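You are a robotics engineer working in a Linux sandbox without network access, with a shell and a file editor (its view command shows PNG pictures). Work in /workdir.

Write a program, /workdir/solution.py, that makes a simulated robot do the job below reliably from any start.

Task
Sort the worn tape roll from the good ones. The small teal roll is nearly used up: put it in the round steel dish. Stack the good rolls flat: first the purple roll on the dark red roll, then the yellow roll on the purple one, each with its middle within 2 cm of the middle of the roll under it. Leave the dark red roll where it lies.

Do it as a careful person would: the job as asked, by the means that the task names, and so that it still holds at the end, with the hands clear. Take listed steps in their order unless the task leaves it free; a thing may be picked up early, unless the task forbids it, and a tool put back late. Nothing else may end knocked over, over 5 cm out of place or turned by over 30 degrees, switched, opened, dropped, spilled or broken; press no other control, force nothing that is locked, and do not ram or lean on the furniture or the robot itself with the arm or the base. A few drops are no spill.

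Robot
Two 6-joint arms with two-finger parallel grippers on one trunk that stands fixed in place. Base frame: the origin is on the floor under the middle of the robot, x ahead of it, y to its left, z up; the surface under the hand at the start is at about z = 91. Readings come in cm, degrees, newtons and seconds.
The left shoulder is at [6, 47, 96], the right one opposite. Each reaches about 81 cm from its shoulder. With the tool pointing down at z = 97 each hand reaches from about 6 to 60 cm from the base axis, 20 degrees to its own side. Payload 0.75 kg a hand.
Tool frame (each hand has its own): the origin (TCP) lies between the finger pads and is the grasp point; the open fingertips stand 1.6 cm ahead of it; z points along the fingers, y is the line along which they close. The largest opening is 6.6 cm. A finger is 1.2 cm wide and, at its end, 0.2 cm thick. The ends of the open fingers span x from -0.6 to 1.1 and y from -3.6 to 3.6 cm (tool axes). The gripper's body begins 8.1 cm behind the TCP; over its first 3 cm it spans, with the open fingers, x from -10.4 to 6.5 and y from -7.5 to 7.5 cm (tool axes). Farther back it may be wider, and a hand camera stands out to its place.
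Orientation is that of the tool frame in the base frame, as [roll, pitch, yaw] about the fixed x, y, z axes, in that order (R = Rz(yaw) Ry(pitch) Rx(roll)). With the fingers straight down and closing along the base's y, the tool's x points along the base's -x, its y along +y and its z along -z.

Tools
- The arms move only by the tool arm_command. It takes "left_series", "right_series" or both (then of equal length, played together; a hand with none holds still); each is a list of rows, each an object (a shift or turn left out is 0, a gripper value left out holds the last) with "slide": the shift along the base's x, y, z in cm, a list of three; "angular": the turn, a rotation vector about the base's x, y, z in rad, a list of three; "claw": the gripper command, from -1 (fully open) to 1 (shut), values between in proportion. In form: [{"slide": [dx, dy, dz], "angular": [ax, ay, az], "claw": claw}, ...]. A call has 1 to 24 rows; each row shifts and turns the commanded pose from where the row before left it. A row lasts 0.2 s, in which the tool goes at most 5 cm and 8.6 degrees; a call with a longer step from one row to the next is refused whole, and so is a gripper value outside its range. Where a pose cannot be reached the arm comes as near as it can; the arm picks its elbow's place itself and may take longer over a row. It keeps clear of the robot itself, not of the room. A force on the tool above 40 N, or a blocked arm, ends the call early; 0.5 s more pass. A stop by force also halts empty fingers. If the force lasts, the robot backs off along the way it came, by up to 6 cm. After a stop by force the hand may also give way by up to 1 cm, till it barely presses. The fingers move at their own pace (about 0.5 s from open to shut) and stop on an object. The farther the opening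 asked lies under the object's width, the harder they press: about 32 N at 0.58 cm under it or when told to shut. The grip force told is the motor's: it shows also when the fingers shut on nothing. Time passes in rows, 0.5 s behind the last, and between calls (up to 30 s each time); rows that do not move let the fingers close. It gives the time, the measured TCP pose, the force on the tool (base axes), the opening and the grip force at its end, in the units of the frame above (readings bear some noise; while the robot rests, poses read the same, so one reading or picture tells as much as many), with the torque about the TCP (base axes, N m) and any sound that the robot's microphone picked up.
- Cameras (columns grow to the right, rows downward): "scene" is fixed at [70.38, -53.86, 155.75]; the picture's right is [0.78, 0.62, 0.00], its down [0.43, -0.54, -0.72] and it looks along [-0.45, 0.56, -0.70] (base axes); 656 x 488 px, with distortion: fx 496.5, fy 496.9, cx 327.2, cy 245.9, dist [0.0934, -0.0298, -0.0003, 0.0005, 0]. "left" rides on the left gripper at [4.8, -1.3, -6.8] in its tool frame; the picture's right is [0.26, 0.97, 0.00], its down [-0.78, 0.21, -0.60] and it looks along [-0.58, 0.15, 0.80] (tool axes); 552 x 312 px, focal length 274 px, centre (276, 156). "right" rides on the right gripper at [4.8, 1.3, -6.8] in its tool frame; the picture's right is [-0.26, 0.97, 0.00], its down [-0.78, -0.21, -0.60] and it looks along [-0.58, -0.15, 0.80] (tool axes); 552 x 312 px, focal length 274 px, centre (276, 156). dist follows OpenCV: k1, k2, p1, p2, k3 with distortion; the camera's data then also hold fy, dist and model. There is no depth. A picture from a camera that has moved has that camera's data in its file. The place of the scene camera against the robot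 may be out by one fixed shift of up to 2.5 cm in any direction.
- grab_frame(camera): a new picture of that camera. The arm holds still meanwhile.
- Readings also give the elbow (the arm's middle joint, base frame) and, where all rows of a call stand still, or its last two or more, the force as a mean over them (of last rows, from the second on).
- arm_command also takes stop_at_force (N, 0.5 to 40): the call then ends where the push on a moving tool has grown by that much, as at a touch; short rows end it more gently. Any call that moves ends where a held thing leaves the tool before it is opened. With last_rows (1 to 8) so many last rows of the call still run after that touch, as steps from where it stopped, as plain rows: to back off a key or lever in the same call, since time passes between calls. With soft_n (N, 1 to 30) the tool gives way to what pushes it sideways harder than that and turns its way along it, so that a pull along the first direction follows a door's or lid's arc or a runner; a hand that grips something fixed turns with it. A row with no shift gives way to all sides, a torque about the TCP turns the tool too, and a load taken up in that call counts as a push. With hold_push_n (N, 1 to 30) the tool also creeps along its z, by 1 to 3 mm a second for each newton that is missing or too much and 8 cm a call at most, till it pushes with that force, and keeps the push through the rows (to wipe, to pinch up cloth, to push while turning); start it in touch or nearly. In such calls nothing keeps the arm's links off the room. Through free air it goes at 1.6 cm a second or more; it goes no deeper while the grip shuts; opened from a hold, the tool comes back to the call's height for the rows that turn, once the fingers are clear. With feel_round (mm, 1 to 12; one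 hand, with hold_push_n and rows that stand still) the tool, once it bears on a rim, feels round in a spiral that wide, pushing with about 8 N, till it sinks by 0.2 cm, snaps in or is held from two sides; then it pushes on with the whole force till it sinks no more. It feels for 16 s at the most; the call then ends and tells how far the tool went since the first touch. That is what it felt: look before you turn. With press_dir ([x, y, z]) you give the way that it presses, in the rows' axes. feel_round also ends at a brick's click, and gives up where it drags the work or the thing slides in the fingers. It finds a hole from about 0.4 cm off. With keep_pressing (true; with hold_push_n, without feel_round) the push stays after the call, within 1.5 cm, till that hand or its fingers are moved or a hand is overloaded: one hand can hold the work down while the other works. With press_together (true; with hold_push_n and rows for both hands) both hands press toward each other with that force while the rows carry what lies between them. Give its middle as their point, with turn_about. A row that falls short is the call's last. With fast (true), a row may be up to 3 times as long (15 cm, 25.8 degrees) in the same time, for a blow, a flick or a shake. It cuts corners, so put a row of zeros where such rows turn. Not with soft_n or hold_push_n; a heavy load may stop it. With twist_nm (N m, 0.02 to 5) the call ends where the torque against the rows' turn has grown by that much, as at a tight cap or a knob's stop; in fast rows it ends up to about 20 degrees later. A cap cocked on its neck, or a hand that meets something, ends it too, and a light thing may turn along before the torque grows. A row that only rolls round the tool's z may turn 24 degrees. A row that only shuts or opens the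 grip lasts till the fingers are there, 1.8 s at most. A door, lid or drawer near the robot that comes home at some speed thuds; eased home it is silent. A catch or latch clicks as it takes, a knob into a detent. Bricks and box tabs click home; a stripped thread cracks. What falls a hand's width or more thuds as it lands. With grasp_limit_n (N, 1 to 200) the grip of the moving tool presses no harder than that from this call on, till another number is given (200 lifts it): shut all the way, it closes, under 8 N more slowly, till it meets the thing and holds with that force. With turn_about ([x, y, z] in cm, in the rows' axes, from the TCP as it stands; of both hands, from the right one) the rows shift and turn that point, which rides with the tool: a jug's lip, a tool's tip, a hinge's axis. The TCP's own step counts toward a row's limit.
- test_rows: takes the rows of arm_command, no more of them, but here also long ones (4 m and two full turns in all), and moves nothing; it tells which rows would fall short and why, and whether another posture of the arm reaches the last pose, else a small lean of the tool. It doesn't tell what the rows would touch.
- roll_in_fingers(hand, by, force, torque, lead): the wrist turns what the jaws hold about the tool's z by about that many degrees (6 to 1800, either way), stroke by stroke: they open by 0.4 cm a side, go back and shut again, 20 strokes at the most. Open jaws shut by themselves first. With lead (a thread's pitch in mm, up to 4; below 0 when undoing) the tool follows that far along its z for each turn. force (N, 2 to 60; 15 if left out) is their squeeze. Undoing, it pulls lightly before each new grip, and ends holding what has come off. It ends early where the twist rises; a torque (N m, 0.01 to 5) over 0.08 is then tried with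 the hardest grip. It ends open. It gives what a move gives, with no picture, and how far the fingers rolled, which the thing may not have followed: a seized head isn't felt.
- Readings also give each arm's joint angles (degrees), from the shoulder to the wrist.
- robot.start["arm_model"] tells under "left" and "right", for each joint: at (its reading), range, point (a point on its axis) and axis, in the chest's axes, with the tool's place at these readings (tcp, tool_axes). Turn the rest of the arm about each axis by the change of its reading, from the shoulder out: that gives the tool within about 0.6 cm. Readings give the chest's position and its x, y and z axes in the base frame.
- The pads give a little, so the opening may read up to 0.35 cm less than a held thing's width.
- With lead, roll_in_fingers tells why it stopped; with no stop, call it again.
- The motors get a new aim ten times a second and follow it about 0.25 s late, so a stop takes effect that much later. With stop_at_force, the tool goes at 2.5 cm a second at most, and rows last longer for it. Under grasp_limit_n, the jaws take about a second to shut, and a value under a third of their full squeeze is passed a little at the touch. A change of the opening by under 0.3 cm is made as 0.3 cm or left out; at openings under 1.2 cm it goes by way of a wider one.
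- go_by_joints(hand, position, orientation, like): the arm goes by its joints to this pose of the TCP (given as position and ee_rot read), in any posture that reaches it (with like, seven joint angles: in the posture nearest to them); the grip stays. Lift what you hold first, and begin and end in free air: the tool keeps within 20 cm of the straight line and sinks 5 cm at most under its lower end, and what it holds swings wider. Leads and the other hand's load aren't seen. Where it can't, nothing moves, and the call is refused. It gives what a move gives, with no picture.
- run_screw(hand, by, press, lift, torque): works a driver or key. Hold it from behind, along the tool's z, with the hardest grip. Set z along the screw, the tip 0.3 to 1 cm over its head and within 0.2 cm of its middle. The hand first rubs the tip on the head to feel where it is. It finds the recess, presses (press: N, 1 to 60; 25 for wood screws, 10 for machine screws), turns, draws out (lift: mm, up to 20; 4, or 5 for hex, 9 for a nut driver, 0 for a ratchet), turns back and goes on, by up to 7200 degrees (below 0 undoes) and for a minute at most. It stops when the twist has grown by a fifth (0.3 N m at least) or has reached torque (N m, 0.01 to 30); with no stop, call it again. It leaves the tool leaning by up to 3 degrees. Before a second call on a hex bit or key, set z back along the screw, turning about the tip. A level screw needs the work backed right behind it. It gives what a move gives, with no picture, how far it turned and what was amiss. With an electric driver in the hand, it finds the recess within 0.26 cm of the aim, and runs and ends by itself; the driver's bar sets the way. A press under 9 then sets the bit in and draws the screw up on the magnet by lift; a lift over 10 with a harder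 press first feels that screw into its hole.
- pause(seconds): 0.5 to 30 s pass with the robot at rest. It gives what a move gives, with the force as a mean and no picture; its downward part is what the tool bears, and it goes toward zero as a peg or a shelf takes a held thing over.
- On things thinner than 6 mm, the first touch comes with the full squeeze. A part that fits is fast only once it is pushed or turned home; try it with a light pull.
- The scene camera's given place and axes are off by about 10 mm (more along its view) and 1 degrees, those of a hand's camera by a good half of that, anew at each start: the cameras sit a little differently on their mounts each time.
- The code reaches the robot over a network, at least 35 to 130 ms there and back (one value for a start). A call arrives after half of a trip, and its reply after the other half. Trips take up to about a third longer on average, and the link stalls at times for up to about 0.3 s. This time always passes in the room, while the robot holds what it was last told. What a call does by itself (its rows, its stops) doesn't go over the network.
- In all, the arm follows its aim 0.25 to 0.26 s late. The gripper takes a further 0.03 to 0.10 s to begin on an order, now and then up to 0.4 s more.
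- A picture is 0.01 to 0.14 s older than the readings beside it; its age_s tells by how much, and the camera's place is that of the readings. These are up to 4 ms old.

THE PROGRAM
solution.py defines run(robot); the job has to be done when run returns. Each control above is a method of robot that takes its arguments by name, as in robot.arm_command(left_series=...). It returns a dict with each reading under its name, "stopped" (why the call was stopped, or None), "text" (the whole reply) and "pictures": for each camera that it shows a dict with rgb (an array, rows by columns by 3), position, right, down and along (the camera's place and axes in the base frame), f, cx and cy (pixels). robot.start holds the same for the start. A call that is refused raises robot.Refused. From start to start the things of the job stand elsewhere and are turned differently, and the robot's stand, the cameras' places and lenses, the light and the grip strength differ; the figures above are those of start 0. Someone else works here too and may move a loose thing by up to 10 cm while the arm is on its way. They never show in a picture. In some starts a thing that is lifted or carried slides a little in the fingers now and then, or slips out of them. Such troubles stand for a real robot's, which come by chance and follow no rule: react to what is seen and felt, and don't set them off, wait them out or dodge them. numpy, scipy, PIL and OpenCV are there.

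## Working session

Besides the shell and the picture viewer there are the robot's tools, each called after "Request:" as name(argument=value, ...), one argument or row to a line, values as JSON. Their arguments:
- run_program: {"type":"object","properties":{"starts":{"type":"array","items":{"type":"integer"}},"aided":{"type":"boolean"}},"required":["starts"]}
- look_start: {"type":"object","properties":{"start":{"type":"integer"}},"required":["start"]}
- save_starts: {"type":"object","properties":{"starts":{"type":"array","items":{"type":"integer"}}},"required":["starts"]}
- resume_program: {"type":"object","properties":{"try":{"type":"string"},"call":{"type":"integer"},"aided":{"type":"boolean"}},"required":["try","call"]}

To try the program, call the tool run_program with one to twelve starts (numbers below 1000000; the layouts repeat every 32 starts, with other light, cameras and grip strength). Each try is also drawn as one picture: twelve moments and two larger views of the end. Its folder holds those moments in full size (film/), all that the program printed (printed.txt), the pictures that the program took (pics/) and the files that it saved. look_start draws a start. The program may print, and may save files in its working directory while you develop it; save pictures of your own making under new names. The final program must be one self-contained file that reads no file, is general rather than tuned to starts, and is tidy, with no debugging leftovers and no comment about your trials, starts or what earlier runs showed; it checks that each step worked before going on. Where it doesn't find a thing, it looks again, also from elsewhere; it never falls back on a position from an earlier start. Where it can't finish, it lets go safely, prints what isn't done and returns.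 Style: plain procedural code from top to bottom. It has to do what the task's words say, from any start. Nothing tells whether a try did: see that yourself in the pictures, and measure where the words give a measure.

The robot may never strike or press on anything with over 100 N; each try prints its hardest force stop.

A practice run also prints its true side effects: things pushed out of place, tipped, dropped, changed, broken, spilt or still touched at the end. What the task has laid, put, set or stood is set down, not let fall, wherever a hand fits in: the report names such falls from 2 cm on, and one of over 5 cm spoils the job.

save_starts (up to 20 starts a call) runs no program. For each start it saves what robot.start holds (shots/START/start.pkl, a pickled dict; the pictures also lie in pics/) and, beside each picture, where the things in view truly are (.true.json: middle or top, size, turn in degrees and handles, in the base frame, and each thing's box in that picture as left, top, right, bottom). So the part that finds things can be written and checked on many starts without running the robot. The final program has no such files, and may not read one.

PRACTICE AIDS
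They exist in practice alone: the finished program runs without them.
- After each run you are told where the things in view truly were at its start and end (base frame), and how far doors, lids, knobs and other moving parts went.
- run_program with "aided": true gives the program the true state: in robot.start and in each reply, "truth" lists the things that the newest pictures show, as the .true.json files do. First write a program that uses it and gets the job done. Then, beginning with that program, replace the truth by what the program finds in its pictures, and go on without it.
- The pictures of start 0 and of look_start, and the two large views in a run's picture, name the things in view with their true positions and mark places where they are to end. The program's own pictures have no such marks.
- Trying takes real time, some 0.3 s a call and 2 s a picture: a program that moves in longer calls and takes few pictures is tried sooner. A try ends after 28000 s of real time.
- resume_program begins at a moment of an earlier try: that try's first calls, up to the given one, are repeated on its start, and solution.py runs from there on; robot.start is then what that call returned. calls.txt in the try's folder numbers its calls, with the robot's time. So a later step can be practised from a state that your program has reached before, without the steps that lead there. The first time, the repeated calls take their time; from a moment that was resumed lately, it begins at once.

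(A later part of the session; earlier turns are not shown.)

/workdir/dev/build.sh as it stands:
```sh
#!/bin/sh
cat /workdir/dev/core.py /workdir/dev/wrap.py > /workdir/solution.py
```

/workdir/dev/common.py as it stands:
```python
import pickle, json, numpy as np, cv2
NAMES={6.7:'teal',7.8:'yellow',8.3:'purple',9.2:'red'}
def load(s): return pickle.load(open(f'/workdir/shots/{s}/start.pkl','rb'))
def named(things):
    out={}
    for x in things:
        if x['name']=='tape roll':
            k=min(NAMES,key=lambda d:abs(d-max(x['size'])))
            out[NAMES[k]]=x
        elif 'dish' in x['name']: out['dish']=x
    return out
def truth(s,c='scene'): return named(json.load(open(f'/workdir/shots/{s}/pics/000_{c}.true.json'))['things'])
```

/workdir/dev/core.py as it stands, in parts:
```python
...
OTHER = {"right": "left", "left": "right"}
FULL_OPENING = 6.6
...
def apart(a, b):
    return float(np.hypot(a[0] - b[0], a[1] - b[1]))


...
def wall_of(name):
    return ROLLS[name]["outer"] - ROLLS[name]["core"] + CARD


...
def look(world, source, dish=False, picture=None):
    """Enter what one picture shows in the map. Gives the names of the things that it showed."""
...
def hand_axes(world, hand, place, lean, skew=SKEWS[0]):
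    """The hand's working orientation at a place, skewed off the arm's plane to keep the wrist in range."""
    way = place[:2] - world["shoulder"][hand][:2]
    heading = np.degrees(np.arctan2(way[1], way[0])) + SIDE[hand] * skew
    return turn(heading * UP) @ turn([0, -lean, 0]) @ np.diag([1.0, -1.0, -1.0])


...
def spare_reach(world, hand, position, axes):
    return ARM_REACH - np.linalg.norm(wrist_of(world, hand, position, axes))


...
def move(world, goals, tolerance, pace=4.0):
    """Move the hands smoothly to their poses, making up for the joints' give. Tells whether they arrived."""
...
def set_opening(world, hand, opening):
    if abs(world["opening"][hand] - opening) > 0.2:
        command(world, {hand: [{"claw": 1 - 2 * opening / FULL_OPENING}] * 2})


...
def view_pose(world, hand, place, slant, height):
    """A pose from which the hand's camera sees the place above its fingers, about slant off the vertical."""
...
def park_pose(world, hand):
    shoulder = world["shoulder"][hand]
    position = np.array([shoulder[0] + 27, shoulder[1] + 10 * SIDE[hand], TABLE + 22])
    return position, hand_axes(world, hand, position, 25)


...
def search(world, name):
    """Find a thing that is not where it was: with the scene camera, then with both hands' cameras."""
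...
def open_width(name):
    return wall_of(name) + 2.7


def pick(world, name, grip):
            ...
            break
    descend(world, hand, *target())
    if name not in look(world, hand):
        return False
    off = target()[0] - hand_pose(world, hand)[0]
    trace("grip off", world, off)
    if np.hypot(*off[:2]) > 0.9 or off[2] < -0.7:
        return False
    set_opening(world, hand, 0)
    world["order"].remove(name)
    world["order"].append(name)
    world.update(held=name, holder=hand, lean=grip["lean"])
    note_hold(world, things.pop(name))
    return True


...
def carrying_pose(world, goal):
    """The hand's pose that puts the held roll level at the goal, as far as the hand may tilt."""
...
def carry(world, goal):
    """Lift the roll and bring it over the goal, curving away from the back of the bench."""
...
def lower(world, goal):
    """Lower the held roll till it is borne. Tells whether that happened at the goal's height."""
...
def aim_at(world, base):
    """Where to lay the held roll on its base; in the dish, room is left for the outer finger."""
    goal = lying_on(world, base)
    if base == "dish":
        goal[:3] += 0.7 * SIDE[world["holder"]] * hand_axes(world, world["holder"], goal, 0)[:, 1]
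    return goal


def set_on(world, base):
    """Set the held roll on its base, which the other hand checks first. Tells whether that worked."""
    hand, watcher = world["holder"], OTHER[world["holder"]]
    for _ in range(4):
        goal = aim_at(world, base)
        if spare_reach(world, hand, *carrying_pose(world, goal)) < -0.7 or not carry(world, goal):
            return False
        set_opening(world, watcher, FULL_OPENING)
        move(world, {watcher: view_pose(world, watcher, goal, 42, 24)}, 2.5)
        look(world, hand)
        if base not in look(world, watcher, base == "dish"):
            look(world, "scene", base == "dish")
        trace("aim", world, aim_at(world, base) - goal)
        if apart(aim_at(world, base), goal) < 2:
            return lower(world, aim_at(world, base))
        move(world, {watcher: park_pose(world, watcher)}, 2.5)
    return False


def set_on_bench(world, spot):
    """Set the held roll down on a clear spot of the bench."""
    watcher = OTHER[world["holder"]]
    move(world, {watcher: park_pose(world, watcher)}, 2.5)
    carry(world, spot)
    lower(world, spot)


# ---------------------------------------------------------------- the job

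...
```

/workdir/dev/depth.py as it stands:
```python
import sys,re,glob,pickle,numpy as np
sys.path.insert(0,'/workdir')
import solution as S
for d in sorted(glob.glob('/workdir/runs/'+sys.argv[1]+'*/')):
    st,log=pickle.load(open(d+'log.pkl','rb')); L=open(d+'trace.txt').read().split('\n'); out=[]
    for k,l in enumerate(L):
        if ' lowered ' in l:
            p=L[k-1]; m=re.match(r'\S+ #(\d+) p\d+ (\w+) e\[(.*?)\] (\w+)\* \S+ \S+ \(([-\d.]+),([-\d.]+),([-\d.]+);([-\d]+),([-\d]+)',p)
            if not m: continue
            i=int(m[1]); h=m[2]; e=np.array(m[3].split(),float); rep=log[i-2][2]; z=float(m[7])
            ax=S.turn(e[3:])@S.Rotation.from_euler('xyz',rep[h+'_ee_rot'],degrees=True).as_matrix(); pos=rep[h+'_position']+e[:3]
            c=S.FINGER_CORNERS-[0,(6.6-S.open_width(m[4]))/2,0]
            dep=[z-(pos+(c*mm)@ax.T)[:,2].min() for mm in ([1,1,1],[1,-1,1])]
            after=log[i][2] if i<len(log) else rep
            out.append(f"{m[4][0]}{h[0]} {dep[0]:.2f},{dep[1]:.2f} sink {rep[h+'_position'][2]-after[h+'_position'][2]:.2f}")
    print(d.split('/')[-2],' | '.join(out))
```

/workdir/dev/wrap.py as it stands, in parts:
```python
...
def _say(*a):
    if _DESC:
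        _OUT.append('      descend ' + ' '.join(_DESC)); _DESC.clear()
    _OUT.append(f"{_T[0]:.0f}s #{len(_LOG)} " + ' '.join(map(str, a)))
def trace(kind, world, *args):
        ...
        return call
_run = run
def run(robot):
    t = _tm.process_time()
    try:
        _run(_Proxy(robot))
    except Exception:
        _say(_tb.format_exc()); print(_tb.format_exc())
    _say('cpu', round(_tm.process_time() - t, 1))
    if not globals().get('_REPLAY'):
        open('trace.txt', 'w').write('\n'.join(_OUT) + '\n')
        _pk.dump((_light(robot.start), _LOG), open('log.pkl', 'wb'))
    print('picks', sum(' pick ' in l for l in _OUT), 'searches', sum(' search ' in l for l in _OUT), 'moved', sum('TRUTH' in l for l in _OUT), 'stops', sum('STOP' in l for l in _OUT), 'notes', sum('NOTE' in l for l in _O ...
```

```bash
cd /workdir && cat > dev/odd.py <<'EOF'
import sys,re,glob
for d in sorted(glob.glob('/workdir/runs/'+sys.argv[1]+'*/')):
    print('==',d.split('/')[-2])
    for l in open(d+'trace.txt'):
        l=l.rstrip()
        if re.search(r'TRUTH|STOP|NOTE|search|False|Traceback|Error',l): print('  ',l[:170]); continue
        m=re.match(r'(\S+ \S+ p\d+ \w+) e\[.*?\] (.*)',l)
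        if m:
            for part in m[2].split('  '):
                q=re.match(r'(\w+)(\*?)(\(no\))? (\d+)/(\d+) x(\S*) \((.*?)\)(?: d\((.*?)\))?',part)
                if not q: continue
                merit=int(q[4])-0.7*int(q[5]); dd=[float(v) for v in q[8].split(',')] if q[8] else [0,0,0]
                if (q[3] and (merit>28 or q[2])) or (not q[3] and not q[2] and (';' in q[7] or (',' in q[6] and float(q[6].split(',')[0])>14 ))) or (not q[3] and (max(map(abs,dd[:2]))>1.8 or abs(dd[2])>0.9)):
                    print('  ',m[1],part)
EOF
python3 dev/odd.py 009; grep TRUTH runs/008_start12/trace.txt; cd dev; python3 depth.py 009; grep -h -B1 -A0 "lowered" ../runs/009_start1[45]/trace.txt | head -0;  grep -h "descend.*-0.7" ../runs/009_start1[456]/trace.txt | cut -c1-250
```

```text
== 009_start14
== 009_start15
== 009_start16
   0s #0 p0 scene yellow 97/26 x1,1 (46.7,-19.0,93.4|-2.4,0,-1) d(0.7,-2.0,0.0)
   0s #0 p0 scene purple 136/6 x0,0 (33.9,-15.2,93.4|-0.3,-0,0) d(0.6,-2.1,0.0)
   6s #1 search red open [6.59, 6.59]
   88s #71 STOP stopped in row 6 (right hand): the held thing left the tool; the commanded pose is now the measured one
== 009_start17
   0s #0 p0 scene teal 122/0 x0,0 (35.9,9.1,93.4|-0.8,-2,0) d(0.8,2.7,0.0)
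   0s #0 p0 scene yellow 94/42 x1,1 (45.6,-22.5,93.4|-1.0,0,-1) d(0.8,2.4,0.0)
   0s #0 p0 scene red 101/20 x1,1 (45.7,-5.4,93.4|-1.7,-2,-0) d(0.7,2.6,0.0)
   0s #0 p0 scene dish 74/0 x0,0 (40.2,27.0,95.2|0.0,0,0) d(1.0,2.9,0.0)
== 009_start18
   0s #0 p0 scene teal 126/0 x1,1 (32.7,-2.4,93.4|-1.8,-2,0) d(2.0,-1.7,0.0)
   0s #0 p0 scene yellow 105/29 x1,1 (45.4,-30.6,93.4|-1.5,-0,-1) d(1.9,-2.0,0.0)
   0s #0 p0 scene red 91/32 x1,1 (45.1,-5.8,93.4|-1.4,-2,0) d(1.9,-1.7,0.0)
   0s #0 p0 scene dish 67/0 x0,0 (36.0,13.2,95.2|0.0,0,0) d(2.2,-1.6,0.0)
== 009_start19
   0s #0 p0 scene yellow 114/20 x1,1 (45.2,-24.2,93.4|-1.1,1,0) d(-0.8,-2.2,0.0)
   0s #0 p0 scene purple 135/5 x0,0 (30.5,-12.3,93.4|-0.0,1,1) d(-0.9,-2.0,0.0)
   0s #0 p0 scene red 123/1 x0,0 (44.5,-5.4,93.4|-0.1,1,0) d(-0.8,-1.9,0.0)
== 009_start20
   0s #0 p0 scene teal 114/4 x0,0 (28.0,-0.6,93.4|-1.6,-1,0) d(-2.2,1.0,0.0)
   0s #0 p0 scene dish 62/0 x0,0 (37.0,16.2,95.2|0.0,0,0) d(2.6,1.2,0.0)
== 009_start21
   23s #17 STOP stopped in row 6 (left hand): the held thing left the tool; the commanded pose is now the measured one
25s #18 TRUTH teal moved [32.2, -1.0, 92.2] -> [32.3, -1.6, 92.2] tilt 0
48s #39 TRUTH teal moved [38.4, 18.3, 93.6] -> [39.5, 18.8, 93.6] tilt 0
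009_start14 tl 2.09,2.14 sink -0.05 | pr 2.12,2.08 sink -0.04 | yr 2.13,1.98 sink -0.23
009_start15 tl 2.04,2.03 sink -0.04 | pr 2.05,1.94 sink -0.36 | yr 2.01,1.85 sink -0.02
009_start16 tl 2.06,2.00 sink -0.03 | pl 1.99,1.98 sink -0.14 | yr 1.78,1.77 sink -0.04
009_start17 tl 2.17,2.13 sink -0.14 | pr 2.10,2.05 sink -0.05 | yr 2.01,1.96 sink -0.01
009_start18 tl 2.18,2.34 sink -0.15 | pr 2.21,2.17 sink -0.03 | yr 2.22,2.03 sink -0.28
009_start19 tl 1.96,2.07 sink -0.23 | pr 1.95,1.88 sink -0.06 | yr 1.89,1.82 sink -0.03
009_start20 tl 2.26,2.20 sink -0.23 | pr 1.81,1.70 sink -0.04 | yr 2.01,1.87 sink -0.16
009_start21 tl 2.11,2.13 sink -0.06 | pr 2.23,2.15 sink -0.08 | yr 2.19,2.16 sink -0.02
      descend 5.0>0.20f4 4.8>0.67f4 4.2>0.54f4 3.6>1.10f2 2.5>0.79f6 1.7>1.13f5 0.6>0.29f6 0.3>0.29f6 0.0>0.11f8 -0.1>0.02f17 -0.1>-0.01f20 -0.7>-0.01f6 -0.4>0.00f-1 -0.3>0.00f-2 -0.3>-0.10f-6 -0.3>-0.21f-4
      descend 1.6>0.47f6 1.1>1.13f11 -0.0>0.00f13 -0.0>-0.01f15 -0.7>0.00f-3 -0.4>-0.12f-6
      descend 1.5>0.30f6 1.2>0.90f7 0.3>0.12f6 0.2>0.24f7 -0.0>0.01f17 -0.0>0.00f19 -0.7>-0.01f-1 -0.4>-0.05f-7 -0.3>-0.09f-7 -0.3>-0.45f-7
      descend 5.1>0.96f2 4.1>0.70f4 3.4>0.62f3 2.8>0.51f-0 2.3>0.35f4 2.0>1.00f6 1.0>0.55f7 0.4>0.18f8 0.2>0.02f13 0.2>0.01f15 -0.7>-0.01f2 -0.4>0.04f-0 -0.3>0.04f-4 -0.3>-0.08f-6 -0.3>-0.26f-6
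      descend 1.7>0.82f5 0.8>0.59f6 0.2>0.13f8 0.1>0.12f12 -0.0>0.01f15 -0.0>0.00f18 -0.7>-0.01f1 -0.4>0.00f-2 -0.3>-0.09f-5 -0.3>-0.14f-7
      descend 1.5>0.46f6 1.0>0.57f4 0.5>0.25f6 0.2>0.15f12 0.1>0.01f16 0.1>0.00f19 -0.7>-0.01f-1 -0.4>-0.07f-5 -0.3>-0.07f-6 -0.3>-0.38f-7
      descend 5.1>0.56f3 4.5>0.40f5 4.1>0.98f5 3.2>0.98f6 2.2>1.05f5 1.1>0.64f5 0.5>0.32f6 0.2>0.21f9 -0.0>0.01f16 -0.0>0.01f20 -0.7>-0.02f2 -0.4>-0.04f-1 -0.3>-0.06f-5 -0.3>-0.17f-6
      descend 2.2>-0.08f1 2.3>0.30f4 2.0>0.73f5 1.2>1.08f-5 0.1>0.03f4 0.1>0.06f7 0.1>0.05f14 -0.7>-0.02f-1 -0.4>-0.06f-4 -0.3>-0.41f-5
      descend 1.5>1.27f6 0.2>0.23f12 -0.0>0.00f7 -0.0>0.00f14 -0.7>-0.03f-7 -0.4>-0.40f-7
```

```bash
cd /workdir/dev && grep -c " scene " ../runs/00[89]*/trace.txt | tr '\n' ' ' | sed 's/..\/runs\///g; s/\/trace.txt//g'; python3 - <<'EOF'
s=open('core.py').read()
def rep(a,b,n=1):
    global s
    assert s.count(a)==n,(a,s.count(a))
    s=s.replace(a,b)
rep('''    set_opening(world, hand, 0)
''','''    set_opening(world, hand, 0)
    if abs(world["opening"][hand] - wall_of(name)) > 0.8:
        set_opening(world, hand, open_width(name))
        return False
''')
a=s.index('def set_on('); b=s.index('def set_on_bench(')
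s=s[:a]+'''def set_on(world, base):
    """Set the held roll on its base, which the other hand checks first. Tells whether that worked."""
    hand, watcher = world["holder"], OTHER[world["holder"]]
    seen_from_aside = False
    for _ in range(4):
        goal = aim_at(world, base)
        if spare_reach(world, hand, *carrying_pose(world, goal)) < -0.7 or not carry(world, goal):
            return False
        set_opening(world, watcher, FULL_OPENING)
        move(world, {watcher: view_pose(world, watcher, goal, 42, 24)}, 2.5)
        look(world, hand)
        seen = base in look(world, watcher, base == "dish")
        trace("aim", world, seen, aim_at(world, base) - goal)
        if seen or seen_from_aside:
            if apart(aim_at(world, base), goal) < 2:
                return lower(world, aim_at(world, base))
        else:
            carry(world, goal - np.r_[12 * hand_axes(world, hand, goal, 0, 0)[:, 0], 0, 0])
            seen_from_aside = base in look(world, watcher, base == "dish")
        move(world, {watcher: park_pose(world, watcher)}, 2.5)
        if not (seen or seen_from_aside):
            seen_from_aside = base in look(world, "scene", base == "dish")
            if not seen_from_aside:
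                return False
    return False


'''+s[b:]
open('core.py','w').write(s)
w=open('wrap.py').read()
w=w.replace('''_run = run
''','''_FAKE = {'on': False, 'rng': None, 'plan': None}
def _fake(world, when, name):
    if _FAKE['on'] and (when, name) in _FAKE['plan'] and name in world['things']:
        _FAKE['plan'].remove((when, name)); r = _FAKE['rng']
        a, d = r.uniform(0, 6.28), r.choice([2.5, 4, 6, 8, 10])
        world['things'][name][:2] += d * np.array([np.cos(a), np.sin(a)])
        _say('FAKE', when, name, d, round(np.degrees(a)))
_set_on, _pick2 = set_on, pick
def set_on(world, base):
    _fake(world, 'set', base); return _set_on(world, base)
def pick(world, name, grip):
    _fake(world, 'pick', name); return _pick2(world, name, grip)
_run = run
''')
w=w.replace('''    t = _tm.process_time()
''','''    t = _tm.process_time()
    _FAKE['rng'] = np.random.default_rng(int(robot.start['pictures']['scene']['rgb'].sum()))
    _FAKE['plan'] = [('set', 'dish'), ('set', 'red'), ('set', 'purple'), ('pick', ('teal', 'purple', 'yellow')[_FAKE['rng'].integers(3)])]
''')
w=w.replace("'on': False","'on': True")
open('wrap.py','w').write(w)
o=open('odd.py').read().replace("TRUTH|STOP","FAKE|TRUTH|STOP").replace("        if m:\n","        if m and ' p0 ' not in l:\n")
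open('odd.py','w').write(o)
EOF
./build.sh
```

```text
008_start10:2 008_start11:1 008_start12:2 008_start3:1 008_start6:1 008_start7:1 008_start8:1 008_start9:1 009_start14:1 009_start15:1 009_start16:2 009_start17:1 009_start18:1 009_start19:1 009_start20:1 009_start21:1 
```

Request:
run_program(
  starts=[22,23,24,25,26],
  aided=true,
)

```text
start 22: the program ran to its end; ended at 213 s after 177 calls; force stops 0; side effects: none; picture: runs/010_start22/film.png
truly, at the start (base frame, cm): tape roll middle [31.2, 5.7, 92.2], turned 16.0 degrees; steel parts dish middle [42.2, 19.8, 93.1], turned -9.0 degrees; tape roll middle [32.9, -15.0, 92.2], turned 78.0 degrees; tape roll middle [44.8, -12.7, 92.2], turned 99.0 degrees; tape roll middle [44.2, -31.5, 92.2], turned 3.0 degrees; 19 mm wrench middle [36.7, -34.6, 91.4], turned -46.0 degrees; 13 mm wrench middle [32.7, -38.9, 91.4], turned -68.0 degrees; drill bit case lid middle [64.5, -3.5, 103.2], turned to -0.0 degrees (shut 0.0, open 105.0); tool box lid middle [62.7, -38.6, 101.1], turned to -0.0 degrees (shut 0.0, open 105.0); drill bit case middle [64.5, -3.5, 96.9], turned -88.0 degrees; second drawer middle [46.1, -3.9, 75.7], slid to 0.0 (shut 0.0, open 42.0); basket middle [64.5, -3.5, 96.2], turned -88.0 degrees; sanding block middle [65.5, -37.0, 103.5], turned -66.0 degrees; tool box middle [62.8, -38.5, 95.6], turned -68.0 degrees
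truly, at the end (base frame, cm): tape roll middle [43.1, 18.6, 93.6], turned 38.0 degrees; steel parts dish middle [42.2, 19.8, 93.1], turned -9.0 degrees; tape roll middle [44.7, -12.9, 94.6], turned 72.0 degrees; tape roll middle [44.8, -12.7, 92.2], turned 99.0 degrees; tape roll middle [44.6, -12.9, 97.0], turned 27.0 degrees; 13 mm wrench middle [32.7, -38.9, 91.4], turned -68.0 degrees; 19 mm wrench middle [36.7, -34.6, 91.4], turned -46.0 degrees; work lamp middle [39.3, -60.8, 96.4], turned -66.0 degrees; tool box lid middle [62.7, -38.6, 101.1], turned to -0.0 degrees (shut 0.0, open 105.0); sanding block middle [65.5, -37.0, 103.5], turned -66.0 degrees; tool box middle [62.8, -38.5, 95.6], turned -68.0 degrees
truly, parts that move: drill bit case lid turns from 0 (shut) to 105 (open) degrees: -0 at the start, -0 to -0 on the way, -0 at the end; tool box lid turns from 0 (shut) to 105 (open) degrees: -0 at the start, -0 to -0 on the way, -0 at the end; second drawer slides from 0 (shut) to 420 (open) mm: 0 at the start, 0 to 0 on the way, 0 at the end; first drawer slides from 0 (shut) to 420 (open) mm: 0 at the start, 0 to 0 on the way, 0 at the end
picks 5 searches 0 moved 0 stops 0 notes 0

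start 23: the program ran to its end; ended at 292 s after 238 calls; force stops 0; side effects: none; picture: runs/010_start23/film.png
truly, at the start (base frame, cm): tape roll middle [35.0, 8.7, 92.2], turned -27.0 degrees; steel parts dish middle [49.0, 17.0, 93.1], turned -90.0 degrees; tape roll middle [41.5, -11.9, 92.2], turned -177.0 degrees; tape roll middle [48.1, 1.4, 92.2], turned -144.0 degrees; tape roll middle [48.6, -26.3, 92.2], turned -167.0 degrees; 19 mm wrench middle [41.7, -29.5, 91.4], turned -46.0 degrees; 13 mm wrench middle [37.7, -33.9, 91.4], turned -68.0 degrees; tool box lid middle [67.7, -33.5, 101.1], turned to -0.0 degrees (shut 0.0, open 105.0); second drawer middle [51.1, 1.1, 75.7], slid to 0.0 (shut 0.0, open 42.0); sanding block middle [70.5, -32.0, 103.5], turned -66.0 degrees; drill bit case lid middle [69.5, 1.5, 103.2], turned to -0.0 degrees (shut 0.0, open 105.0); tool box middle [67.8, -33.5, 95.6], turned -68.0 degrees; work lamp middle [44.3, -55.8, 96.4], turned -66.0 degrees
truly, at the end (base frame, cm): tape roll middle [49.5, 17.6, 93.6], turned -15.0 degrees; steel parts dish middle [49.0, 17.0, 93.1], turned -90.0 degrees; tape roll middle [48.0, 1.5, 94.6], turned -175.0 degrees; tape roll middle [48.1, 1.4, 92.2], turned -144.0 degrees; tape roll middle [47.8, 1.6, 97.0], turned -116.0 degrees; 13 mm wrench middle [37.7, -33.9, 91.4], turned -68.0 degrees; 19 mm wrench middle [41.7, -29.5, 91.4], turned -46.0 degrees; lamp button middle [45.3, -58.5, 99.9], slid to -0.0 (shut 0.0, open 0.2); work lamp middle [44.3, -55.8, 96.4], turned -66.0 degrees; tool box lid middle [67.7, -33.5, 101.1], turned to -0.0 degrees (shut 0.0, open 105.0); sanding block middle [70.5, -32.0, 103.5], turned -66.0 degrees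; tool box middle [67.8, -33.5, 95.6], turned -68.0 degrees; 22 mm wrench middle [48.6, -70.2, 92.9], turned -16.0 degrees; 19 mm wrench middle [47.5, -70.8, 92.4], turned 10.0 degrees; circuit tester middle [36.9, -76.4, 92.0], turned -57.0 degrees
truly, parts that move: tool box lid turns from 0 (shut) to 105 (open) degrees: -0 at the start, -0 to -0 on the way, -0 at the end; second drawer slides from 0 (shut) to 420 (open) mm: 0 at the start, 0 to 0 on the way, 0 at the end; drill bit case lid turns from 0 (shut) to 105 (open) degrees: -0 at the start, -0 to -0 on the way, -0 at the end; lamp button slides from 0 (shut) to 2 (open) mm: -0 at the start, -0 to -0 on the way, -0 at the end; first drawer slides from 0 (shut) to 420 (open) mm: 0 at the start, 0 to 0 on the way, 0 at the end
The yellow roll slipped out of the fingers.
picks 7 searches 0 moved 1 stops 1 notes 0

start 24: the program ran to its end; ended at 238 s after 203 calls; force stops 0; side effects: none; picture: runs/010_start24/film.png
truly, at the start (base frame, cm): tape roll middle [32.4, 6.3, 92.2], turned -10.0 degrees; steel parts dish middle [39.8, 32.2, 93.1], turned 47.0 degrees; tape roll middle [32.3, -9.3, 92.2], turned 5.0 degrees; tape roll middle [45.0, 2.0, 92.2], turned -90.0 degrees; tape roll middle [46.0, -12.0, 92.2], turned -90.0 degrees; 19 mm wrench middle [36.7, -24.6, 91.4], turned -46.0 degrees; 13 mm wrench middle [32.7, -28.9, 91.4], turned -68.0 degrees; second drawer middle [46.1, 6.1, 75.7], slid to 0.0 (shut 0.0, open 42.0); drill bit case lid middle [64.5, 6.5, 103.2], turned to -0.0 degrees (shut 0.0, open 105.0); tool box lid middle [62.7, -28.6, 101.1], turned to -0.0 degrees (shut 0.0, open 105.0); drill bit case middle [64.5, 6.5, 96.9], turned -88.0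 degrees; basket middle [64.5, 6.5, 96.2], turned -88.0 degrees; sanding block middle [65.5, -27.0, 103.5], turned -66.0 degrees; tool box middle [62.8, -28.5, 95.6], turned -68.0 degrees
truly, at the end (base frame, cm): tape roll middle [39.8, 32.8, 93.6], turned 21.0 degrees; steel parts dish middle [39.8, 32.2, 93.1], turned 47.0 degrees; tape roll middle [45.1, 1.8, 94.6], turned 7.0 degrees; tape roll middle [45.0, 2.0, 92.2], turned -90.0 degrees; tape roll middle [45.0, 1.7, 97.0], turned -77.0 degrees; lamp button middle [40.3, -53.5, 99.9], slid to -0.0 (shut 0.0, open 0.2); 13 mm wrench middle [32.7, -28.9, 91.4], turned -68.0 degrees; work lamp middle [39.3, -50.8, 96.4], turned -66.0 degrees; 19 mm wrench middle [36.7, -24.6, 91.4], turned -46.0 degrees; tool box lid middle [62.7, -28.6, 101.1], turned to -0.0 degrees (shut 0.0, open 105.0); sanding block middle [65.5, -27.0, 103.5], turned -66.0 degrees; tool box middle [62.8, -28.5, 95.6], turned -68.0 degrees; 22 mm wrench middle [43.6, -65.3, 92.9], turned -16.0 degrees; 19 mm wrench middle [42.5, -65.8, 92.4], turned 10.0 degrees; circuit tester middle [31.9, -71.4, 92.0], turned -57.0 degrees; 19 mm wrench middle [41.9, -70.4, 94.9], turned 4.0 degrees
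truly, parts that move: second drawer slides from 0 (shut) to 420 (open) mm: 0 at the start, 0 to 0 on the way, 0 at the end; drill bit case lid turns from 0 (shut) to 105 (open) degrees: -0 at the start, -0 to -0 on the way, -0 at the end; tool box lid turns from 0 (shut) to 105 (open) degrees: -0 at the start, -0 to -0 on the way, -0 at the end; lamp button slides from 0 (shut) to 2 (open) mm: -0 at the start, -0 to -0 on the way, -0 at the end
picks 5 searches 0 moved 0 stops 0 notes 0

start 25: the program ran to its end; ended at 252 s after 197 calls; force stops 0; side effects: none; picture: runs/010_start25/film.png
truly, at the start (base frame, cm): tape roll middle [31.4, 5.8, 92.2], turned -164.0 degrees; steel parts dish middle [44.0, 12.0, 93.1], turned -90.0 degrees; tape roll middle [33.9, -13.9, 92.2], turned -13.0 degrees; tape roll middle [45.0, -8.0, 92.2], turned -90.0 degrees; tape roll middle [46.0, -22.0, 92.2], turned -90.0 degrees; 19 mm wrench middle [36.7, -34.5, 91.4], turned -46.0 degrees; 13 mm wrench middle [32.7, -38.9, 91.4], turned -68.0 degrees; tool box lid middle [62.7, -38.5, 101.1], turned to -0.0 degrees (shut 0.0, open 105.0); sanding block middle [65.5, -37.0, 103.5], turned -66.0 degrees; tool box middle [62.8, -38.5, 95.6], turned -68.0 degrees; drill bit case lid middle [64.5, -3.5, 103.2], turned to -0.0 degrees (shut 0.0, open 105.0); drill bit case middle [64.5, -3.5, 96.9], turned -88.0 degrees; basket middle [64.5, -3.5, 96.2], turned -88.0 degrees; second drawer middle [46.1, -3.9, 75.7], slid to 0.0 (shut 0.0, open 42.0); work lamp middle [39.3, -60.8, 96.4], turned -66.0 degrees; lamp button middle [40.3, -63.5, 99.9], slid to -0.0 (shut 0.0, open 0.2)
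truly, at the end (base frame, cm): tape roll middle [44.5, 12.1, 93.6], turned -152.0 degrees; steel parts dish middle [44.0, 12.0, 93.1], turned -90.0 degrees; tape roll middle [44.7, -8.1, 94.6], turned -14.0 degrees; tape roll middle [45.0, -8.0, 92.2], turned -90.0 degrees; tape roll middle [44.3, -7.7, 97.0], turned -73.0 degrees; 13 mm wrench middle [32.7, -38.9, 91.4], turned -68.0 degrees; 19 mm wrench middle [36.7, -34.5, 91.4], turned -46.0 degrees; lamp button middle [40.3, -63.5, 99.9], slid to -0.0 (shut 0.0, open 0.2); work lamp middle [39.3, -60.8, 96.4], turned -66.0 degrees; tool box lid middle [62.7, -38.5, 101.1], turned to -0.0 degrees (shut 0.0, open 105.0); sanding block middle [65.5, -37.0, 103.5], turned -66.0 degrees; tool box middle [62.8, -38.5, 95.6], turned -68.0 degrees; 22 mm wrench middle [43.6, -75.2, 92.9], turned -16.0 degrees
truly, parts that move: tool box lid turns from 0 (shut) to 105 (open) degrees: -0 at the start, -0 to -0 on the way, -0 at the end; drill bit case lid turns from 0 (shut) to 105 (open) degrees: -0 at the start, -0 to -0 on the way, -0 at the end; second drawer slides from 0 (shut) to 420 (open) mm: 0 at the start, 0 to 0 on the way, 0 at the end; lamp button slides from 0 (shut) to 2 (open) mm: -0 at the start, -0 to -0 on the way, -0 at the end; first drawer slides from 0 (shut) to 420 (open) mm: 0 at the start, 0 to 0 on the way, 0 at the end
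picks 5 searches 0 moved 0 stops 0 notes 0

start 26: the program ran to its end; ended at 225 s after 188 calls; force stops 0; side effects: none; picture: runs/010_start26/film.png
truly, at the start (base frame, cm): tape roll middle [29.4, 10.6, 92.2], turned 106.0 degrees; steel parts dish middle [44.0, 12.0, 93.1], turned -90.0 degrees; tape roll middle [30.6, -17.6, 92.2], turned -38.0 degrees; tape roll middle [38.9, -4.1, 92.2], turned 24.0 degrees; tape roll middle [45.3, -22.8, 92.2], turned 89.0 degrees; 19 mm wrench middle [36.7, -34.5, 91.4], turned -46.0 degrees; 13 mm wrench middle [32.7, -38.9, 91.4], turned -68.0 degrees; second drawer middle [46.1, -3.9, 75.7], slid to 0.0 (shut 0.0, open 42.0); drill bit case lid middle [64.5, -3.5, 103.2], turned to -0.0 degrees (shut 0.0, open 105.0); drill bit case middle [64.5, -3.5, 96.9], turned -88.0 degrees; basket middle [64.5, -3.5, 96.2], turned -88.0 degrees
truly, at the end (base frame, cm): tape roll middle [44.7, 12.7, 93.6], turned 119.0 degrees; steel parts dish middle [44.0, 12.0, 93.1], turned -90.0 degrees; tape roll middle [38.9, -4.5, 94.6], turned -31.0 degrees; tape roll middle [38.9, -4.1, 92.2], turned 24.0 degrees; tape roll middle [38.9, -4.8, 97.0], turned 113.0 degrees; 13 mm wrench middle [32.7, -38.9, 91.4], turned -68.0 degrees; 19 mm wrench middle [36.7, -34.5, 91.4], turned -46.0 degrees; work lamp middle [39.3, -60.8, 96.4], turned -66.0 degrees; tool box lid middle [62.7, -38.5, 101.1], turned to -0.0 degrees (shut 0.0, open 105.0)
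truly, parts that move: second drawer slides from 0 (shut) to 420 (open) mm: 0 at the start, 0 to 0 on the way, 0 at the end; drill bit case lid turns from 0 (shut) to 105 (open) degrees: -0 at the start, -0 to -0 on the way, -0 at the end; tool box lid turns from 0 (shut) to 105 (open) degrees: -0 at the start, -0 to -0 on the way, -0 at the end; first drawer slides from 0 (shut) to 420 (open) mm: 0 at the start, 0 to 0 on the way, 0 at the end
picks 5 searches 0 moved 0 stops 0 notes 0
```

```bash
cd /workdir && python3 dev/odd.py 010 | sed 's/ open \[.*//' | cut -c1-130; grep -A7 STOP runs/010_start23/trace.txt | cut -c1-200
```

```text
== 010_start22
   11s #5 FAKE pick teal 6.0 109
   14s #8 p3 left teal 36/1 x178,0 (31.1,5.9,93.4|-0.0,-1,1) d(-0.1,0.2,0.0)
   14s #8 pick teal False
   36s #27 FAKE set dish 8.0 334
   48s #36 p10 right dish 44/0 x61,0 (43.0,19.0,95.2|0.0,0,0) d(0.8,-0.8,0.0)
   102s #84 FAKE set red 2.5 1
   112s #93 p24 left red 44/0 x17,0 (45.1,-12.5,93.4|0.2,0,2) d(0.3,0.2,0.0)
   162s #138 FAKE set purple 6.0 254
   171s #146 p38 left purple 100/5 x97,0 (44.9,-12.6,95.8|0.4,0,-1) d(0.2,0.2,0.0)
== 010_start23
   23s #17 FAKE set dish 4.0 115
   35s #26 p7 right dish 41/0 x34,0 (49.2,17.0,95.2|0.0,0,0) d(0.2,0.0,0.0)
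   75s #58 FAKE pick purple 10.0 90
   80s #62 pick purple False
   86s #66 p18 left purple 60/6 x232,0 (41.7,-12.1,93.4|-0.1,-0,-0) d(0.2,-0.2,0.0)
   99s #79 TRUTH purple moved [41.5, -11.9, 92.2] -> [41.4, -12.5, 92.3] tilt 1
   99s #79 FAKE set red 10.0 107
   113s #89 p24 right red 78/3 x264,1 (48.4,1.2,93.4|0.4,-1,1) d(0.3,-0.2,0.0)
   166s #134 FAKE set purple 8.0 32
   192s #159 p38 left purple 136/0 x130,0 (48.2,1.3,95.8|-0.1,0,1) d(0.2,-0.2,0.0)
   219s #180 STOP stopped in row 4 (right hand): the held thing left the tool; the commanded pose is now the measured one
== 010_start24
   22s #16 FAKE set dish 8.0 272
   33s #24 p7 right dish 31/0 x35,0 (43.5,29.2,95.2|0.0,0,0) d(3.7,-3.0,0.0)
   42s #30 p10 right dish 40/0 x23,0 (39.8,32.0,95.2|0.0,0,0) d(-0.0,-0.2,0.0)
   82s #63 FAKE pick purple 2.5 251
   85s #66 p20 left purple 82/5 x35,1 (32.4,-9.7,93.4|-0.1,0,-2) d(0.1,-0.4,0.0)
   99s #81 FAKE set red 10.0 329
   122s #103 p25 right red 96/17 x203,0 (45.0,2.0,93.4|-0.2,1,0) d(0.0,0.0,0.0)
   170s #147 p36 right yellow 82/4 x23,23 (46.2,-12.3,93.4|-2.0,-10,7) d(0.2,-0.3,0.0)
   184s #161 FAKE set purple 10.0 227
   194s #170 p42 left purple 57/0 x263,0 (44.9,1.5,95.8|0.1,-1,1) d(-0.2,-0.3,0.0)
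== 010_start25
   25s #18 FAKE set dish 8.0 179
   35s #26 p7 right dish 36/0 x89,0 (44.5,11.8,95.2|0.0,0,0) d(0.5,-0.2,0.0)
   75s #59 p15 right yellow 52/3 x30,30 (46.2,-22.2,93.4|-2.5,-13,8) d(0.2,-0.2,0.0)
   91s #73 FAKE set red 8.0 291
   103s #82 p20 right red 49/0 x222,0 (45.3,-8.2,93.4|-0.0,-2,-1) d(0.3,-0.2,0.0)
   145s #115 p29 right yellow 41/8 x31,1 (46.2,-22.1,93.4|0.6,3,-3) d(0.2,-0.1,0.0)
   148s #117 FAKE pick yellow 6.0 167
   153s #121 p31 right yellow 43/8 x182,1 (46.2,-22.3,93.4|0.2,3,-3) d(0.2,-0.3,0.0)
   153s #121 pick yellow False
   160s #126 p32 right yellow 52/1 x26,25 (46.2,-22.1,93.4|-2.4,-11,6) d(0.2,-0.1,0.0)
   176s #141 FAKE set purple 8.0 89
   187s #150 aim False [-0.0 0.0 0.0 0.0 0.0]
   195s #156 p40 left purple 133/3 x241,1 (44.6,-8.2,95.8|0.1,1,1) d(0.0,-0.1,0.0)
== 010_start26
   11s #5 FAKE pick teal 6.0 226
   16s #9 p3 left teal 35/0 x150,0 (29.9,10.4,93.4|-0.0,-2,-1) d(0.5,-0.2,0.0)
   16s #9 pick teal False
   37s #28 FAKE set dish 4.0 146
   48s #37 p10 right dish 39/0 x32,0 (44.0,12.2,95.2|0.0,0,0) d(0.0,0.2,0.0)
   99s #82 FAKE set red 2.5 353
   108s #90 p24 left red 58/2 x21,0 (39.0,-3.9,93.4|0.3,1,-0) d(0.1,0.2,0.0)
   159s #137 FAKE set purple 6.0 86
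   172s #147 aim False [-0.0 0.0 0.0 0.0 0.0]
   179s #153 p40 left purple 141/0 x164,0 (38.9,-4.4,95.8|0.2,1,0) d(-0.0,0.1,0.0)
219s #180 STOP stopped in row 4 (right hand): the held thing left the tool; the commanded pose is now the measured one
219s #180 let go yellow open [0.0, 6.59]
229s #187 p44 right e[0.0 -0.2 -0.1 -1.3 -2.2 1.7] yellow 36/2 x6 (47.6,-19.6,93.4|-0.3,2,-0) d(0.7,-0.7,0.0)  purple 125/0 x4 (48.2,1.0,95.8|0.2,-5,-1) d(0.2,-0.5,0.0)  red 21/0 x0 (48.3,0.9,93.4|0.0
232s #189 p45 right e[0.0 -0.4 -0.2 -0.2 -2.6 0.6] yellow 126/0 x2 (47.3,-19.2,93.4|0.0,-3,1) d(0.4,-0.3,0.0)
232s #189 plan yellow purple True {cost=37.51 hand=right skew=20 lean=29} [48.2 1.1 98.2 0.0 0.0] open [6.59, 6.59]
236s #193 p46 right e[0.1 -0.3 -0.1 -0.8 -2.5 0.9] yellow 84/1 x1 (47.2,-19.3,93.4|-0.2,2,-0) d(0.3,-0.4,0.0)
      descend 4.1>0.50f6 3.6>1.02f6 2.6>0.95f7 1.6>1.00f6 0.6>0.32f6 0.3>0.30f7
242s #200 p47 right e[0.1 -0.3 -0.1 -1.2 -2.3 0.9] yellow 82/0 x0 (47.2,-19.4,93.4|-0.1,1,-1) d(0.3,-0.5,0.0)
```

```bash
cd /workdir/dev && python3 lg.py 010_start25:32:yellow 010_start24:36:yellow && python3 - <<'EOF'
import cv2
im=cv2.imread('/workdir/dev/m.png')
cv2.imwrite('/workdir/dev/m.png',cv2.resize(im[:,1104:],None,fx=1.6,fy=1.6,interpolation=cv2.INTER_CUBIC))
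EOF
```

```text
010_start25:32:yellow right ('52/1', array([ 46.3, -22.8,  91.2, -10.7,   5.6])) [ 46.  -22.   93.4   0.    0. ]
010_start24:36:yellow right ('79/7', array([ 46.2, -12.7,  91.9,  -7.6,   4.6])) [ 46.  -12.   93.4   0.    0. ]
```

View /workdir/dev/m.png

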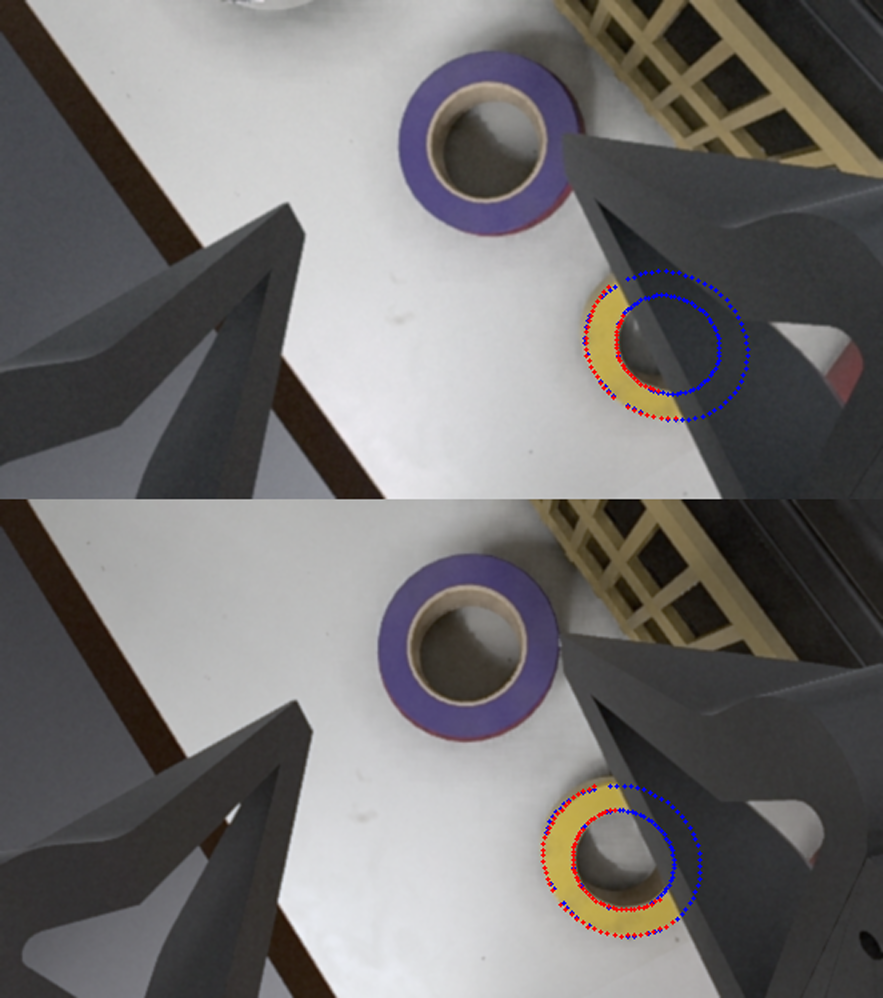

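```bash
cd /workdir/dev && sed -i "s/'on': True/'on': False/" wrap.py && ./build.sh
```

```text
(no output)
```

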